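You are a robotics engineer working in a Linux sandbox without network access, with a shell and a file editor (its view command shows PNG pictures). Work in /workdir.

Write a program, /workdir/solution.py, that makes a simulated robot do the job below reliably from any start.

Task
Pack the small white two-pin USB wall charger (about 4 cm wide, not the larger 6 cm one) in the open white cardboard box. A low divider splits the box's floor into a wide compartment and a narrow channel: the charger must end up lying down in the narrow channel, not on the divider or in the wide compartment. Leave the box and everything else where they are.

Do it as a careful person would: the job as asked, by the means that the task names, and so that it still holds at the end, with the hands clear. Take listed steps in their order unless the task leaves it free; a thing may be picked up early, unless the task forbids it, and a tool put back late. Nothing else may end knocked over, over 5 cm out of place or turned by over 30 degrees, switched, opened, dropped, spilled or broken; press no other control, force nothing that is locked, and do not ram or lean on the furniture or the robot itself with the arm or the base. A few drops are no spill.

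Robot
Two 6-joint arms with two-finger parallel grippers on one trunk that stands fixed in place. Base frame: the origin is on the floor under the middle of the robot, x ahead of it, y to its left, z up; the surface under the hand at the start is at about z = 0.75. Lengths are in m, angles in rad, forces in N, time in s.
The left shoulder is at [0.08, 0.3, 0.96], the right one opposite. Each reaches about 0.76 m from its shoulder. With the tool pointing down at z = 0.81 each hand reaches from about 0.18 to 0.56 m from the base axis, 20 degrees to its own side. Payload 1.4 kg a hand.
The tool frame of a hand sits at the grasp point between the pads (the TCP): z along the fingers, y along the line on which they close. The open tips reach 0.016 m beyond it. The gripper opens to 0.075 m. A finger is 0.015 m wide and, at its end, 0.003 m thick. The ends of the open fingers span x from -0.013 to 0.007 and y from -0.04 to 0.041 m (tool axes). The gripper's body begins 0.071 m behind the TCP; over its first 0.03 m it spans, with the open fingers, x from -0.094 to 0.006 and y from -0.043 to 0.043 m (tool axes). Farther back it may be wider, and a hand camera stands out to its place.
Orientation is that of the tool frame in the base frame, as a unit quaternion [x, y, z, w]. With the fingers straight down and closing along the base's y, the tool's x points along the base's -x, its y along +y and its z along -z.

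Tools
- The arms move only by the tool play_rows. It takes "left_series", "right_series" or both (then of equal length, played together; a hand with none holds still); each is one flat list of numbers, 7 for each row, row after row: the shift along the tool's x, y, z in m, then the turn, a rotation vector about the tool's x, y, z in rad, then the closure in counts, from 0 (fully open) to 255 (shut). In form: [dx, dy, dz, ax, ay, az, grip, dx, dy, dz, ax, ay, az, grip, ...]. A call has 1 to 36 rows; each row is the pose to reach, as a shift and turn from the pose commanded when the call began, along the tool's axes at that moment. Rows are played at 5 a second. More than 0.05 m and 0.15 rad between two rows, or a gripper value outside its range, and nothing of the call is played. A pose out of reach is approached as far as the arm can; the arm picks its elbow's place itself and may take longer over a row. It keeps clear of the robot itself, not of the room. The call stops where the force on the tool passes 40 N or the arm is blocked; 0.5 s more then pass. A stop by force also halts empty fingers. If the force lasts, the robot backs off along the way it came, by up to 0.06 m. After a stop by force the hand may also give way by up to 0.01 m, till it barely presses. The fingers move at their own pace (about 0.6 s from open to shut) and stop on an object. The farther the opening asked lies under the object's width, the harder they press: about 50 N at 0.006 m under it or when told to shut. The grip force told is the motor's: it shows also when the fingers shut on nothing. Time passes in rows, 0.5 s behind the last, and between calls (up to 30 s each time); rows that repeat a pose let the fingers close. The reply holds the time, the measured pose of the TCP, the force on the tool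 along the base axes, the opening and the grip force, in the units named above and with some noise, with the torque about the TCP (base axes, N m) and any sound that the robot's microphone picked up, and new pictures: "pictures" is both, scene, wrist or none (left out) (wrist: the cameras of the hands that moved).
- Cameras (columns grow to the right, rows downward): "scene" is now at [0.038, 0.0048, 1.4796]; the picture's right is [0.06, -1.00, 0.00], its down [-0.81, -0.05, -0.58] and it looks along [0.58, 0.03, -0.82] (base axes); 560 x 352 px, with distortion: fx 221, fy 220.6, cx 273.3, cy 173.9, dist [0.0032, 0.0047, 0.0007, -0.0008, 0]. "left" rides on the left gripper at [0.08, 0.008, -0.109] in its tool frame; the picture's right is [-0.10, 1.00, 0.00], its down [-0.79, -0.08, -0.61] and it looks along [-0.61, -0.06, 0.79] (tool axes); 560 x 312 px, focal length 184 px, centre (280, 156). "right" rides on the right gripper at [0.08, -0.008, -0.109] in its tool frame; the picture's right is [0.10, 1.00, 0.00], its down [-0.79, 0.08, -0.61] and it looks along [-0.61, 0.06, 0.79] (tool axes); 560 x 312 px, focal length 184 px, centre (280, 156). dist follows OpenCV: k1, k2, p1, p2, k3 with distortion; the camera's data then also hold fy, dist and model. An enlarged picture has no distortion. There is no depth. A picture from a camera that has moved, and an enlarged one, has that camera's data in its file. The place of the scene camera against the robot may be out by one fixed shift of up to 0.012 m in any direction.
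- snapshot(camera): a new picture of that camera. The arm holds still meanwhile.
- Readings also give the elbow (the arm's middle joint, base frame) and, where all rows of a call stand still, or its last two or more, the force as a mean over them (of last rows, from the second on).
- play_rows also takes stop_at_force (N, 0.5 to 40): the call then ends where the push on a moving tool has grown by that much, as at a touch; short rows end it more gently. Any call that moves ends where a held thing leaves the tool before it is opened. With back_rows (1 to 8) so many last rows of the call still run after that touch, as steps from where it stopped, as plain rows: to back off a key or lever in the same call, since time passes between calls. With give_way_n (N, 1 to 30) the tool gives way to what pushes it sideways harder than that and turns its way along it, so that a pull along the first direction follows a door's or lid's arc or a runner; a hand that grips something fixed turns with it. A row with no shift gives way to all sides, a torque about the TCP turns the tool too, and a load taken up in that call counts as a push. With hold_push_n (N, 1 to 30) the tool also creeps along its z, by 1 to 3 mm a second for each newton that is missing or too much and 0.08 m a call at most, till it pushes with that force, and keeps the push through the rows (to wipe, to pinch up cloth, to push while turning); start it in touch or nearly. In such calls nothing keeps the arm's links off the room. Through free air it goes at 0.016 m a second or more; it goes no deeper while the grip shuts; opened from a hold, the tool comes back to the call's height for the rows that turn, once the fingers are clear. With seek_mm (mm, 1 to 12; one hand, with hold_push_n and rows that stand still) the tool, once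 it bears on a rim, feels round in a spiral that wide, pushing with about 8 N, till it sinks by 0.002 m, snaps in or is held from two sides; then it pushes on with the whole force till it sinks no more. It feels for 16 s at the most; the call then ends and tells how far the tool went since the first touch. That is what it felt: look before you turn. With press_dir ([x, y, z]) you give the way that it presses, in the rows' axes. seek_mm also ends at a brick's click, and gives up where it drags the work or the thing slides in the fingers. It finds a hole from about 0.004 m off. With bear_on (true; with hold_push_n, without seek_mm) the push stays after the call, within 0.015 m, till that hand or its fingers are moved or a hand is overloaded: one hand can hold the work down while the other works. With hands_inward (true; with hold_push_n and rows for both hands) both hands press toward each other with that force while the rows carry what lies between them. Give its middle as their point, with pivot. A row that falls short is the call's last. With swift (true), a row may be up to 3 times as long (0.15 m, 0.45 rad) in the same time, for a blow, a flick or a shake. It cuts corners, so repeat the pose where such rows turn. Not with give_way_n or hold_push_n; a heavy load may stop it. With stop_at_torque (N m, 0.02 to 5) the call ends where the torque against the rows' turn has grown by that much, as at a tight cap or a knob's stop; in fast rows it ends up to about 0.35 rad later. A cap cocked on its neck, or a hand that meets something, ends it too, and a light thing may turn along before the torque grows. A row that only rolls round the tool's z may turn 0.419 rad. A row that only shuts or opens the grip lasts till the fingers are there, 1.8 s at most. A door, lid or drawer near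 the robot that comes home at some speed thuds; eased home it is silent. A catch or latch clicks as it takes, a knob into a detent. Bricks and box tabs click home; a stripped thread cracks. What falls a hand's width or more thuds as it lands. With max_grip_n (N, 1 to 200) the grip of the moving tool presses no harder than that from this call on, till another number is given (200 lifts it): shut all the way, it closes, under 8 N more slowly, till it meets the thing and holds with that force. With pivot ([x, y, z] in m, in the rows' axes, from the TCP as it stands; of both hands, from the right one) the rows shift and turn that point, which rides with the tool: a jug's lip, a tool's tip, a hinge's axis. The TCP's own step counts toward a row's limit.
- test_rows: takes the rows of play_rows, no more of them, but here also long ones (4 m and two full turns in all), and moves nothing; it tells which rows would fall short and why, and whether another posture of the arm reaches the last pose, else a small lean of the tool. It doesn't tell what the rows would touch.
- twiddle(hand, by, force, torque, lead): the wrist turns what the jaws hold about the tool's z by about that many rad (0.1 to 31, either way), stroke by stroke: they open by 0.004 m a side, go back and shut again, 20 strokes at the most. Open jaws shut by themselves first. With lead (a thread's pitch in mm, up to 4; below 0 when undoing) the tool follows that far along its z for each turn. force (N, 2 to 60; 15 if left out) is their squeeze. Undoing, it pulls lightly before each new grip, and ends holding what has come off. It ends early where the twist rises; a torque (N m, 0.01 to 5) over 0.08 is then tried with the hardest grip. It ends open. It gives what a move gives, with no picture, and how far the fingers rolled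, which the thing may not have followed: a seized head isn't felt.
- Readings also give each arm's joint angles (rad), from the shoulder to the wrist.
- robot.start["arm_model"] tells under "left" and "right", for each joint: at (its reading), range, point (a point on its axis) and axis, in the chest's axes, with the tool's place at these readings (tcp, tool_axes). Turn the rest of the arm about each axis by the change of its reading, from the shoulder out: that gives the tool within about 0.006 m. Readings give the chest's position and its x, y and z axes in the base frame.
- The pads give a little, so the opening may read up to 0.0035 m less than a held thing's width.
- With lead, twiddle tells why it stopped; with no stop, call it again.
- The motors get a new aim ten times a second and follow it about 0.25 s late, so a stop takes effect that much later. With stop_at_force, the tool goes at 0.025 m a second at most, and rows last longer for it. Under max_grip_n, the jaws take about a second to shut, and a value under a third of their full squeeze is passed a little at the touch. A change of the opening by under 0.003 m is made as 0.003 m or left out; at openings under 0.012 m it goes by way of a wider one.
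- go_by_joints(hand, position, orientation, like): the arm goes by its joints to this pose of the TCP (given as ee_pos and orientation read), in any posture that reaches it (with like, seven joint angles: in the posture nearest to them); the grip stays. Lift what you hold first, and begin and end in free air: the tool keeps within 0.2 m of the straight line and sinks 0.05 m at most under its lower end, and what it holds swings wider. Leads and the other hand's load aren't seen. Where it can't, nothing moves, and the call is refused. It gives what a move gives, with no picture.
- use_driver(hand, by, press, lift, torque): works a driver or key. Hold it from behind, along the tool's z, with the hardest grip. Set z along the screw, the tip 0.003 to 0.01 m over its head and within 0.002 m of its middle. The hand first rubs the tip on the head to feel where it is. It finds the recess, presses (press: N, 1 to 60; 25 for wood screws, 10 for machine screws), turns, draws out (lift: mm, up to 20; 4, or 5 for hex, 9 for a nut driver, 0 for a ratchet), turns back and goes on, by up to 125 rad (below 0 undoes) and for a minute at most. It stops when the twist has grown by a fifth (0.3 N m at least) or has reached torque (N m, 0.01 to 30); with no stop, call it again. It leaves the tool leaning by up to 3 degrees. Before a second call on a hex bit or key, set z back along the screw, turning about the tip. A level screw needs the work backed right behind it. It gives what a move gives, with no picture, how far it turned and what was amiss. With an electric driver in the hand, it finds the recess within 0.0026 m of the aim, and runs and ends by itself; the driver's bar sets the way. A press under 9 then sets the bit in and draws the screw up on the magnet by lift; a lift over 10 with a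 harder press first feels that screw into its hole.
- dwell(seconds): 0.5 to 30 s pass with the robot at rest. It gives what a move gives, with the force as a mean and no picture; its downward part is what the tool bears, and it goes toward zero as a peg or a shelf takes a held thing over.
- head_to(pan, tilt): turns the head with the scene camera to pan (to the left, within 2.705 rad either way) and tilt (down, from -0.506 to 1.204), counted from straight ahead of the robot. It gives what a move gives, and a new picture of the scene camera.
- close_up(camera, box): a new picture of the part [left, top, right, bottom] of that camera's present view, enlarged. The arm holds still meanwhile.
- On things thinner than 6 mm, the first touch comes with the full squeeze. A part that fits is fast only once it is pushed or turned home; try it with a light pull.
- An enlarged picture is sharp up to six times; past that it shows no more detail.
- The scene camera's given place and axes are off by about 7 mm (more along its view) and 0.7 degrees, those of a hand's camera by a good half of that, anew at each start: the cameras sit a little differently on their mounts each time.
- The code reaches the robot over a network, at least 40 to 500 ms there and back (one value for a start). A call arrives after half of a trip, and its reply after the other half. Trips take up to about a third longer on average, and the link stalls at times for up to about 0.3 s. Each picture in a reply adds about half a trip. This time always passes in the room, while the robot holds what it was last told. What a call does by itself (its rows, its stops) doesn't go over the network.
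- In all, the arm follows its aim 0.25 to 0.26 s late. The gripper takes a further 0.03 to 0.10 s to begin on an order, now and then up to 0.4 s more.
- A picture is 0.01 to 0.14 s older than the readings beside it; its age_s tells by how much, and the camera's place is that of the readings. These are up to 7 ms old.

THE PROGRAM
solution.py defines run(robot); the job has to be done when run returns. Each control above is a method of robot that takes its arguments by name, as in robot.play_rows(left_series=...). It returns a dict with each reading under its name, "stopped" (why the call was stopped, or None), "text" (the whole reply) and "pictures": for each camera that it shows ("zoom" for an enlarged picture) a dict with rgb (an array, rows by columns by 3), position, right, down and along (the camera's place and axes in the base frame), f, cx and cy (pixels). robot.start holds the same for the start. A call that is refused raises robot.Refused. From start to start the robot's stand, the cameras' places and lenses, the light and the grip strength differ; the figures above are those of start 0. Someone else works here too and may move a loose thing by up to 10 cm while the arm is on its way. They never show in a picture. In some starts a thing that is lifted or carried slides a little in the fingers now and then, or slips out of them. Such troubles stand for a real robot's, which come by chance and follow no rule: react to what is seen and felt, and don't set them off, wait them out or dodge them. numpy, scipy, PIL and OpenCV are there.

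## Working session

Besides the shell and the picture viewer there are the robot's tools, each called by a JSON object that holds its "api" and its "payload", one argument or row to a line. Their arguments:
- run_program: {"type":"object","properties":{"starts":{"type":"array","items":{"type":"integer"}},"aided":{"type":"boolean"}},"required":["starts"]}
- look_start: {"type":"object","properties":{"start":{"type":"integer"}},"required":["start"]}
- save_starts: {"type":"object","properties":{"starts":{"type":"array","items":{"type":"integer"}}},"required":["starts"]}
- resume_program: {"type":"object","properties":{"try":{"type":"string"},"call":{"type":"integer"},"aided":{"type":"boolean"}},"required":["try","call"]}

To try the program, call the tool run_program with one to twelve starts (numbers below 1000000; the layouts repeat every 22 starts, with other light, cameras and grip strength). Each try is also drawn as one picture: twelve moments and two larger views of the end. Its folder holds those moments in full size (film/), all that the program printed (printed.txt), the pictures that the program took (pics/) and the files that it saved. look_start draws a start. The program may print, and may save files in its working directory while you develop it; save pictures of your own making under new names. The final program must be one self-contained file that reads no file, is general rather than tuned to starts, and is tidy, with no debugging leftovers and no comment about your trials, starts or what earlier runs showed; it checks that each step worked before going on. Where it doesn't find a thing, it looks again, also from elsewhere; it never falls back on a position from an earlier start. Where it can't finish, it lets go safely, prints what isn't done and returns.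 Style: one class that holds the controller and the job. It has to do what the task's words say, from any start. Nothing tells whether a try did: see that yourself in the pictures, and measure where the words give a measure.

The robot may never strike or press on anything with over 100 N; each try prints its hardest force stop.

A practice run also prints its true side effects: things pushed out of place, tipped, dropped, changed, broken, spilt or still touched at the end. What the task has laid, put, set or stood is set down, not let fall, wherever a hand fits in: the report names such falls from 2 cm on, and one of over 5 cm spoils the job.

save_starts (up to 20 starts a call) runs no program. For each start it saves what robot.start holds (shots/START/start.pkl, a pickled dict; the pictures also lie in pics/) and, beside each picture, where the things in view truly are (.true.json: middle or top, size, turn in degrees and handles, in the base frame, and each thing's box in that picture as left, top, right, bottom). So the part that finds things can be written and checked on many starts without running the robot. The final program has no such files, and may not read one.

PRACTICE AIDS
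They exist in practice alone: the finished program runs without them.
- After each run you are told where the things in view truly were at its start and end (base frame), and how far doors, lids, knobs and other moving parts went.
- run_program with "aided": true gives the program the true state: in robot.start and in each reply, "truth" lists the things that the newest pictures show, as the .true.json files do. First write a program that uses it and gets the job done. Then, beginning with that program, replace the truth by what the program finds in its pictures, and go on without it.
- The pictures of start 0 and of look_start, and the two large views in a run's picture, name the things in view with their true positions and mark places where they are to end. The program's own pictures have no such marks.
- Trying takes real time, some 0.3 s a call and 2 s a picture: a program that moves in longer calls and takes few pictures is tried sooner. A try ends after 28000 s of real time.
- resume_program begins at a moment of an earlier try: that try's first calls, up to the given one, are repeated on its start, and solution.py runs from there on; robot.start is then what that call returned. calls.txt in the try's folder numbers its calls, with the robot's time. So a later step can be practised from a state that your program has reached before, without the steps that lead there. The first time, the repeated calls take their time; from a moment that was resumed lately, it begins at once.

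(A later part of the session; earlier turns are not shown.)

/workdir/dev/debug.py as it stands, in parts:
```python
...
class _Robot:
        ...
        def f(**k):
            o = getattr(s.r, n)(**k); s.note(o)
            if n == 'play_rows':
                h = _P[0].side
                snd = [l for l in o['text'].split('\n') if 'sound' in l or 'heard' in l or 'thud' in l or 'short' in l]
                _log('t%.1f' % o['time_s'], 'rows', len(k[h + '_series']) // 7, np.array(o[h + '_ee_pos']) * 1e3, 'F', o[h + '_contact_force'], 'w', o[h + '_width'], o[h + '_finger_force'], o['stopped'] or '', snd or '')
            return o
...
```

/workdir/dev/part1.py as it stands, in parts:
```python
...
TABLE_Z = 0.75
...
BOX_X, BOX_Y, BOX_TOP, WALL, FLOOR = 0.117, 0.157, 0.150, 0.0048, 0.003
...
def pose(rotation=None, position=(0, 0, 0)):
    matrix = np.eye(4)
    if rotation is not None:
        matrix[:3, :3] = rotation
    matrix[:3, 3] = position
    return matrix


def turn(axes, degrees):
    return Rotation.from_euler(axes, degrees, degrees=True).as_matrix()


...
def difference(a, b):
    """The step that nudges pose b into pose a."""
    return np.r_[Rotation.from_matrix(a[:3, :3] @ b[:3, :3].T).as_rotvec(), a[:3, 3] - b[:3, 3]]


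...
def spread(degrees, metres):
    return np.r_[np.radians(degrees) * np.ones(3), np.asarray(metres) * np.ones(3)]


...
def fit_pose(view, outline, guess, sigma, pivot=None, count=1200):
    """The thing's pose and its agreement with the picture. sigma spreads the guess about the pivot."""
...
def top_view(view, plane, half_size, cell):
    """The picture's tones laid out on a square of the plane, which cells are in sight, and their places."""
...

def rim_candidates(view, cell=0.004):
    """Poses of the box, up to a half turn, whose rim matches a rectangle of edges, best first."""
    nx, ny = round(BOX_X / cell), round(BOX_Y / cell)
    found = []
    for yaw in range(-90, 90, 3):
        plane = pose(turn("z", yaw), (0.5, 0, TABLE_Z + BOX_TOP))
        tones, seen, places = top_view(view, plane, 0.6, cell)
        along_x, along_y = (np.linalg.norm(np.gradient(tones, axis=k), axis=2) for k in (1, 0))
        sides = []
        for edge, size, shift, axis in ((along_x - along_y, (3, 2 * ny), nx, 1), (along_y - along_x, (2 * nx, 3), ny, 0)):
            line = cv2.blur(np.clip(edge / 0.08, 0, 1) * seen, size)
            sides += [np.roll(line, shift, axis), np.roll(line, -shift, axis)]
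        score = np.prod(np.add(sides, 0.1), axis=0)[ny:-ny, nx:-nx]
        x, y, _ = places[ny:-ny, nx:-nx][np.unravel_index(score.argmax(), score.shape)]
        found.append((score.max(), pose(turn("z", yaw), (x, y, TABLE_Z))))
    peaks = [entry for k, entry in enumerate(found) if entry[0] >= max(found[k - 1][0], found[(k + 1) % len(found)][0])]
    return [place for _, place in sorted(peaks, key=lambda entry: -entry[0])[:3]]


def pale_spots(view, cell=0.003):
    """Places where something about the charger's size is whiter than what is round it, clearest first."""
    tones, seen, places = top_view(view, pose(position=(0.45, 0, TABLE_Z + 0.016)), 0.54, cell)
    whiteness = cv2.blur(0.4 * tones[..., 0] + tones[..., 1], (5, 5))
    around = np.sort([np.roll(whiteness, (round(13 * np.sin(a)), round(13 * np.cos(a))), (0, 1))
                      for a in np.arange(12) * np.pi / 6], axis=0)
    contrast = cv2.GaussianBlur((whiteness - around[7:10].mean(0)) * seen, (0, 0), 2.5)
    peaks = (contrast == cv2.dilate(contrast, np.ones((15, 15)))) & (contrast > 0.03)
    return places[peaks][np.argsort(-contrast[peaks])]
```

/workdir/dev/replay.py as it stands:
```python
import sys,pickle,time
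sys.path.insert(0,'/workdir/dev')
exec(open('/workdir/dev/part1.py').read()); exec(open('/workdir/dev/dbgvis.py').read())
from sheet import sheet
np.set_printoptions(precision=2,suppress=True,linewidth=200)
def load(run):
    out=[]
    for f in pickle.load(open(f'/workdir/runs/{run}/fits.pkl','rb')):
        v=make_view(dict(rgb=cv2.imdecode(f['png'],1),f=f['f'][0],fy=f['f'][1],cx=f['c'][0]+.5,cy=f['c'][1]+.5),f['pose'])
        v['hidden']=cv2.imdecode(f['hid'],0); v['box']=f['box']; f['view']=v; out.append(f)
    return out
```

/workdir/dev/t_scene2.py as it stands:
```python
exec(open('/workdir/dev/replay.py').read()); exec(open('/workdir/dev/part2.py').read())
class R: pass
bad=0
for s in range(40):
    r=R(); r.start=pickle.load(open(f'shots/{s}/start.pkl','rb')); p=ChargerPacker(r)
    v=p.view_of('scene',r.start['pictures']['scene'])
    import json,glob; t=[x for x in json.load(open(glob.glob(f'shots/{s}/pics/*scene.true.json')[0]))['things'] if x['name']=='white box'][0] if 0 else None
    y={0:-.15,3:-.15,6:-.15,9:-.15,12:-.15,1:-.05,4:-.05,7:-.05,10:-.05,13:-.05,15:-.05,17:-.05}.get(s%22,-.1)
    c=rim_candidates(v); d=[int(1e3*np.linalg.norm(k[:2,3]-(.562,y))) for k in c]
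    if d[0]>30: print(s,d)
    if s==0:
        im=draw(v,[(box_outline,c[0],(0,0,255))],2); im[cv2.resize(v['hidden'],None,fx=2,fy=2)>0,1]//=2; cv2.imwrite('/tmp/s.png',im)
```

View /tmp/s.png

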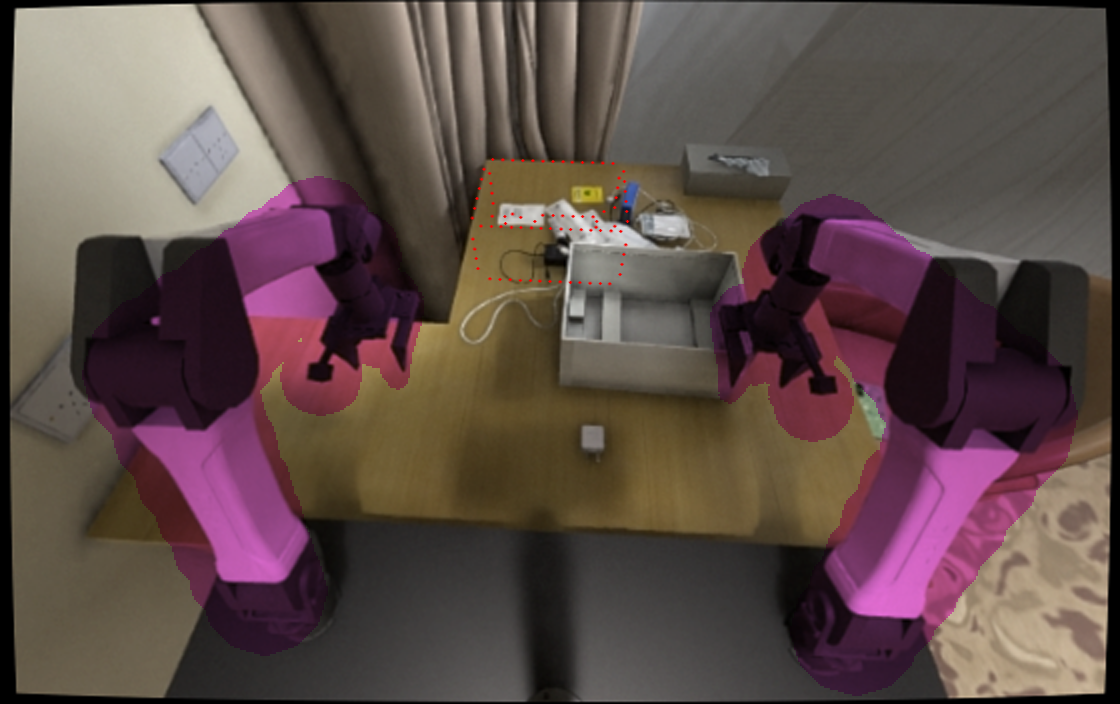

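```bash
cd /workdir && python3 - <<'EOF'
p=open('dev/part1.py').read()
a=p.index('def rim_candidates'); b=p.index('def pale_spots')
p=p[:a]+'''def rim_candidates(view, cell=0.004):
    """Poses of the box, up to a half turn, whose rim matches a rectangle of edges, best first."""
    nx, ny = round(BOX_X / cell), round(BOX_Y / cell)
    found = []
    for yaw in range(-90, 90, 3):
        tones, seen, places = top_view(view, pose(turn("z", yaw), (0.5, 0, TABLE_Z + BOX_TOP)), 0.56, cell)
        slope_y, slope_x = (np.linalg.norm(np.gradient(tones, axis=axis), axis=2) for axis in (0, 1))
        score = 1
        for edge, size, shift in ((slope_x - slope_y, (3, 2 * ny), (0, nx)), (slope_y - slope_x, (2 * nx, 3), (ny, 0))):
            line = cv2.blur(np.where(seen, np.clip(edge / 0.08, 0, 1), 0.25), size)
            line = cv2.dilate(line, np.ones((3, 3))) + 0.1
            score = score * np.roll(line, shift, (0, 1)) * np.roll(line, np.negative(shift), (0, 1))
        inner = np.s_[ny:-ny, nx:-nx]
        found += [(value, pose(turn("z", yaw), (x, y, TABLE_Z)))
                  for value, (x, y, _) in peaks_of(score[inner], places[inner], 0)[:3]]
    kept = []
    for _, place in sorted(found, key=lambda entry: -entry[0]):
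        if all(np.abs(difference(place, other) / spread(10, 0.025)).max() > 1 for other in kept):
            kept.append(place)
        if len(kept) == 6:
            break
    return kept


'''+p[b:]
p=p.replace('''def rim_candidates''','''def peaks_of(score, places, least):
    """The local peaks of a score as (value, place), highest first."""
    peaks = (score == cv2.dilate(score, np.ones((13, 13)))) & (score > least)
    return sorted(zip(score[peaks], places[peaks]), key=lambda entry: -entry[0])


def rim_candidates''')
p=p.replace('''    peaks = (contrast == cv2.dilate(contrast, np.ones((15, 15)))) & (contrast > 0.03)
    return places[peaks][np.argsort(-contrast[peaks])]''','''    return [place for _, place in peaks_of(contrast, places, 0.03)]''')
open('dev/part1.py','w').write(p)
t=open('dev/t_scene2.py').read()
t=t.replace("    if d[0]>30: print(s,d)","""    fits=[fit_pose(v,box_outline,k@pose(turn('z',a)),spread((1,1,2),.014)) for k in c for a in (0,180)]
    b=max(fits,key=lambda f:f[1]); print(s,d,np.round([f[1] for f in fits],2),(b[0][:3,3]-(.562,y,.75))*1e3,round(b[0][0,0]))""")
open('dev/t_scene2.py','w').write(t)
EOF
time python3 dev/t_scene2.py
```

```text
0 [19, 351, 48, 52, 45, 61] [0.98 0.77 0.47 0.41 0.34 0.42 0.49 0.41 0.35 0.38 0.37 0.31] [18.96 -6.11 -3.6 ] 1
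1 [7, 47, 48, 49, 50, 347] [0.97 0.77 0.5  0.5  0.52 0.5  0.38 0.38 0.38 0.38 0.46 0.48] [ 7.01 -0.76  7.37] 1
2 [11, 66, 62, 335, 47, 57] [0.94 0.74 0.42 0.37 0.39 0.43 0.42 0.43 0.34 0.4  0.41 0.4 ] [-1.6   9.08 -2.06] 1
3 [20, 74, 74, 349, 47, 49] [0.98 0.73 0.42 0.4  0.4  0.38 0.49 0.5  0.42 0.37 0.3  0.39] [-2.08 15.52 -6.26] 1
4 [13, 70, 75, 58, 59, 326] [0.97 0.73 0.43 0.44 0.41 0.44 0.38 0.4  0.38 0.39 0.55 0.53] [-11.28  12.16   3.34] 1
5 [18, 48, 38, 51, 576, 47] [0.98 0.76 0.38 0.43 0.98 0.77 0.37 0.34 0.22 0.22 0.34 0.37] [20.44 -7.4  -3.05] 1
6 [8, 56, 344, 57, 377, 57] [0.97 0.77 0.47 0.46 0.54 0.53 0.46 0.47 0.47 0.48 0.6  0.5 ] [ 9.24 -2.39 -1.97] 1
7 [12, 65, 53, 64, 63, 55] [0.95 0.81 0.46 0.43 0.41 0.44 0.4  0.4  0.43 0.43 0.45 0.52] [  1.9   -4.39 -13.2 ] 1
8 [19, 42, 42, 338, 71, 45] [0.97 0.71 0.34 0.35 0.34 0.34 0.4  0.41 0.37 0.38 0.34 0.39] [ -8.13 -19.28  10.57] 1
9 [8, 73, 74, 334, 46, 382] [0.97 0.76 0.43 0.39 0.41 0.43 0.47 0.45 0.34 0.4  0.39 0.23] [-2.6   7.61 -2.11] 1
10 [5, 56, 56, 57, 65, 323] [0.97 0.76 0.44 0.47 0.4  0.42 0.45 0.43 0.43 0.41 0.52 0.57] [-1.94  0.49 -5.45] 1
11 [15, 57, 60, 41, 368, 31] [0.91 0.67 0.39 0.44 0.44 0.43 0.31 0.31 0.41 0.41 0.4  0.44] [ 0.34 13.13 10.78] 1
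12 [48, 51, 14, 351, 379, 59] [0.36 0.42 0.36 0.38 0.99 0.73 0.44 0.45 0.43 0.41 0.48 0.43] [ 1.97  0.59 10.63] 1
13 [2, 58, 55, 53, 59, 331] [0.97 0.75 0.39 0.46 0.33 0.4  0.47 0.4  0.44 0.36 0.5  0.48] [-5.93  2.46  5.42] 1
14 [36, 381, 57, 24, 56, 22] [0.96 0.76 0.56 0.52 0.39 0.46 0.31 0.34 0.47 0.41 0.41 0.31] [30.88 16.93  4.78] 1
15 [12, 54, 51, 60, 327, 67] [0.97 0.73 0.37 0.4  0.29 0.36 0.3  0.33 0.44 0.46 0.32 0.34] [-11.25  -6.2    4.17] 1
16 [11, 65, 334, 63, 53, 57] [0.95 0.72 0.42 0.43 0.47 0.45 0.4  0.41 0.35 0.36 0.34 0.37] [-1.83  9.92 -3.94] 1
17 [7, 342, 55, 48, 41, 59] [0.96 0.72 0.44 0.42 0.3  0.32 0.41 0.35 0.36 0.41 0.35 0.31] [-3.11 -2.26  9.04] 1
18 [25, 44, 47, 366, 19, 40] [0.97 0.73 0.38 0.41 0.43 0.35 0.52 0.55 0.38 0.41 0.33 0.33] [15.61  4.02  7.6 ] 1
19 [23, 73, 72, 306, 72, 73] [0.97 0.73 0.32 0.35 0.41 0.42 0.48 0.46 0.4  0.38 0.39 0.41] [-17.57  -6.76  -8.24] 1
20 [3, 53, 52, 47, 55, 333] [0.98 0.75 0.45 0.49 0.47 0.5  0.45 0.46 0.34 0.4  0.51 0.53] [ 6.33 -6.12 -5.37] 1
21 [8, 45, 42, 348, 47, 49] [0.88 0.69 0.44 0.45 0.47 0.45 0.5  0.47 0.34 0.36 0.36 0.37] [14.54 -0.82  3.12] 1
22 [59, 63, 22, 308, 335, 376] [0.34 0.42 0.39 0.33 0.98 0.73 0.46 0.47 0.44 0.38 0.38 0.37] [ -3.44 -14.32 -14.57] 1
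23 [20, 36, 64, 37, 335, 83] [0.98 0.76 0.45 0.46 0.38 0.48 0.48 0.45 0.62 0.54 0.38 0.34] [  3.99 -17.81   6.63] 1
24 [1, 56, 55, 343, 36, 58] [0.98 0.76 0.48 0.49 0.49 0.44 0.45 0.44 0.98 0.77 0.4  0.38] [1.06 0.16 3.53] 1
25 [5, 45, 340, 60, 369, 340] [0.99 0.79 0.47 0.49 0.58 0.52 0.51 0.46 0.55 0.52 0.59 0.59] [ 7.48 -4.41 -5.17] 1
26 [10, 56, 46, 57, 338, 49] [0.97 0.75 0.4  0.45 0.4  0.4  0.44 0.4  0.5  0.55 0.38 0.37] [ 9.1   6.86 -5.68] 1
27 [27, 76, 79, 300, 72, 320] [0.94 0.73 0.35 0.38 0.39 0.34 0.39 0.4  0.35 0.39 0.39 0.38] [-19.18  -0.37  -9.79] 1
28 [49, 55, 18, 353, 39, 383] [0.36 0.4  0.42 0.46 0.94 0.72 0.42 0.38 0.36 0.37 0.39 0.42] [13.02  3.72 -0.38] 1
29 [10, 55, 54, 54, 57, 340] [0.93 0.74 0.29 0.33 0.39 0.28 0.37 0.34 0.32 0.37 0.45 0.44] [-2.51 10.87 -0.31] 1
30 [4, 56, 55, 339, 47, 55] [0.99 0.78 0.44 0.51 0.51 0.43 0.47 0.53 0.35 0.4  0.4  0.36] [ 3.32  2.78 -2.18] 1
31 [5, 65, 65, 330, 365, 56] [0.93 0.76 0.38 0.46 0.36 0.35 0.4  0.38 0.49 0.47 0.38 0.37] [-6.04  0.95 -0.96] 1
32 [18, 43, 42, 51, 53, 351] [0.95 0.73 0.38 0.37 0.39 0.37 0.44 0.35 0.39 0.4  0.52 0.51] [ 2.42 14.46  6.58] 1
33 [1, 65, 66, 50, 338, 53] [0.98 0.75 0.36 0.42 0.43 0.33 0.44 0.42 0.45 0.46 0.41 0.4 ] [ 1.66  3.27 -2.66] 1
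34 [59, 59, 7, 312, 385, 60] [0.4  0.37 0.41 0.47 0.97 0.7  0.46 0.44 0.39 0.34 0.52 0.5 ] [ 1.81 -4.67 -4.98] 1
35 [2, 56, 57, 53, 59, 327] [0.96 0.73 0.45 0.45 0.4  0.43 0.39 0.41 0.41 0.38 0.44 0.49] [ 3.12  2.99 -5.79] 1
36 [8, 62, 62, 336, 45, 47] [0.99 0.75 0.44 0.49 0.49 0.43 0.52 0.49 0.39 0.42 0.46 0.5 ] [ 5.96 11.75 -6.49] 1
37 [13, 48, 63, 51, 67, 334] [0.96 0.7  0.42 0.42 0.36 0.41 0.41 0.44 0.42 0.38 0.43 0.4 ] [-10.22 -10.3    8.73] 1
38 [7, 54, 55, 321, 44, 340] [0.94 0.72 0.39 0.46 0.46 0.38 0.47 0.43 0.38 0.46 0.39 0.4 ] [  4.97  -4.65 -10.98] 1
39 [16, 43, 60, 58, 42, 43] [0.95 0.74 0.37 0.36 0.41 0.39 0.41 0.42 0.37 0.35 0.41 0.4 ] [11.86 14.58 -1.04] 1
real	1m54.726s
user	1m52.964s
sys	0m1.779s
```

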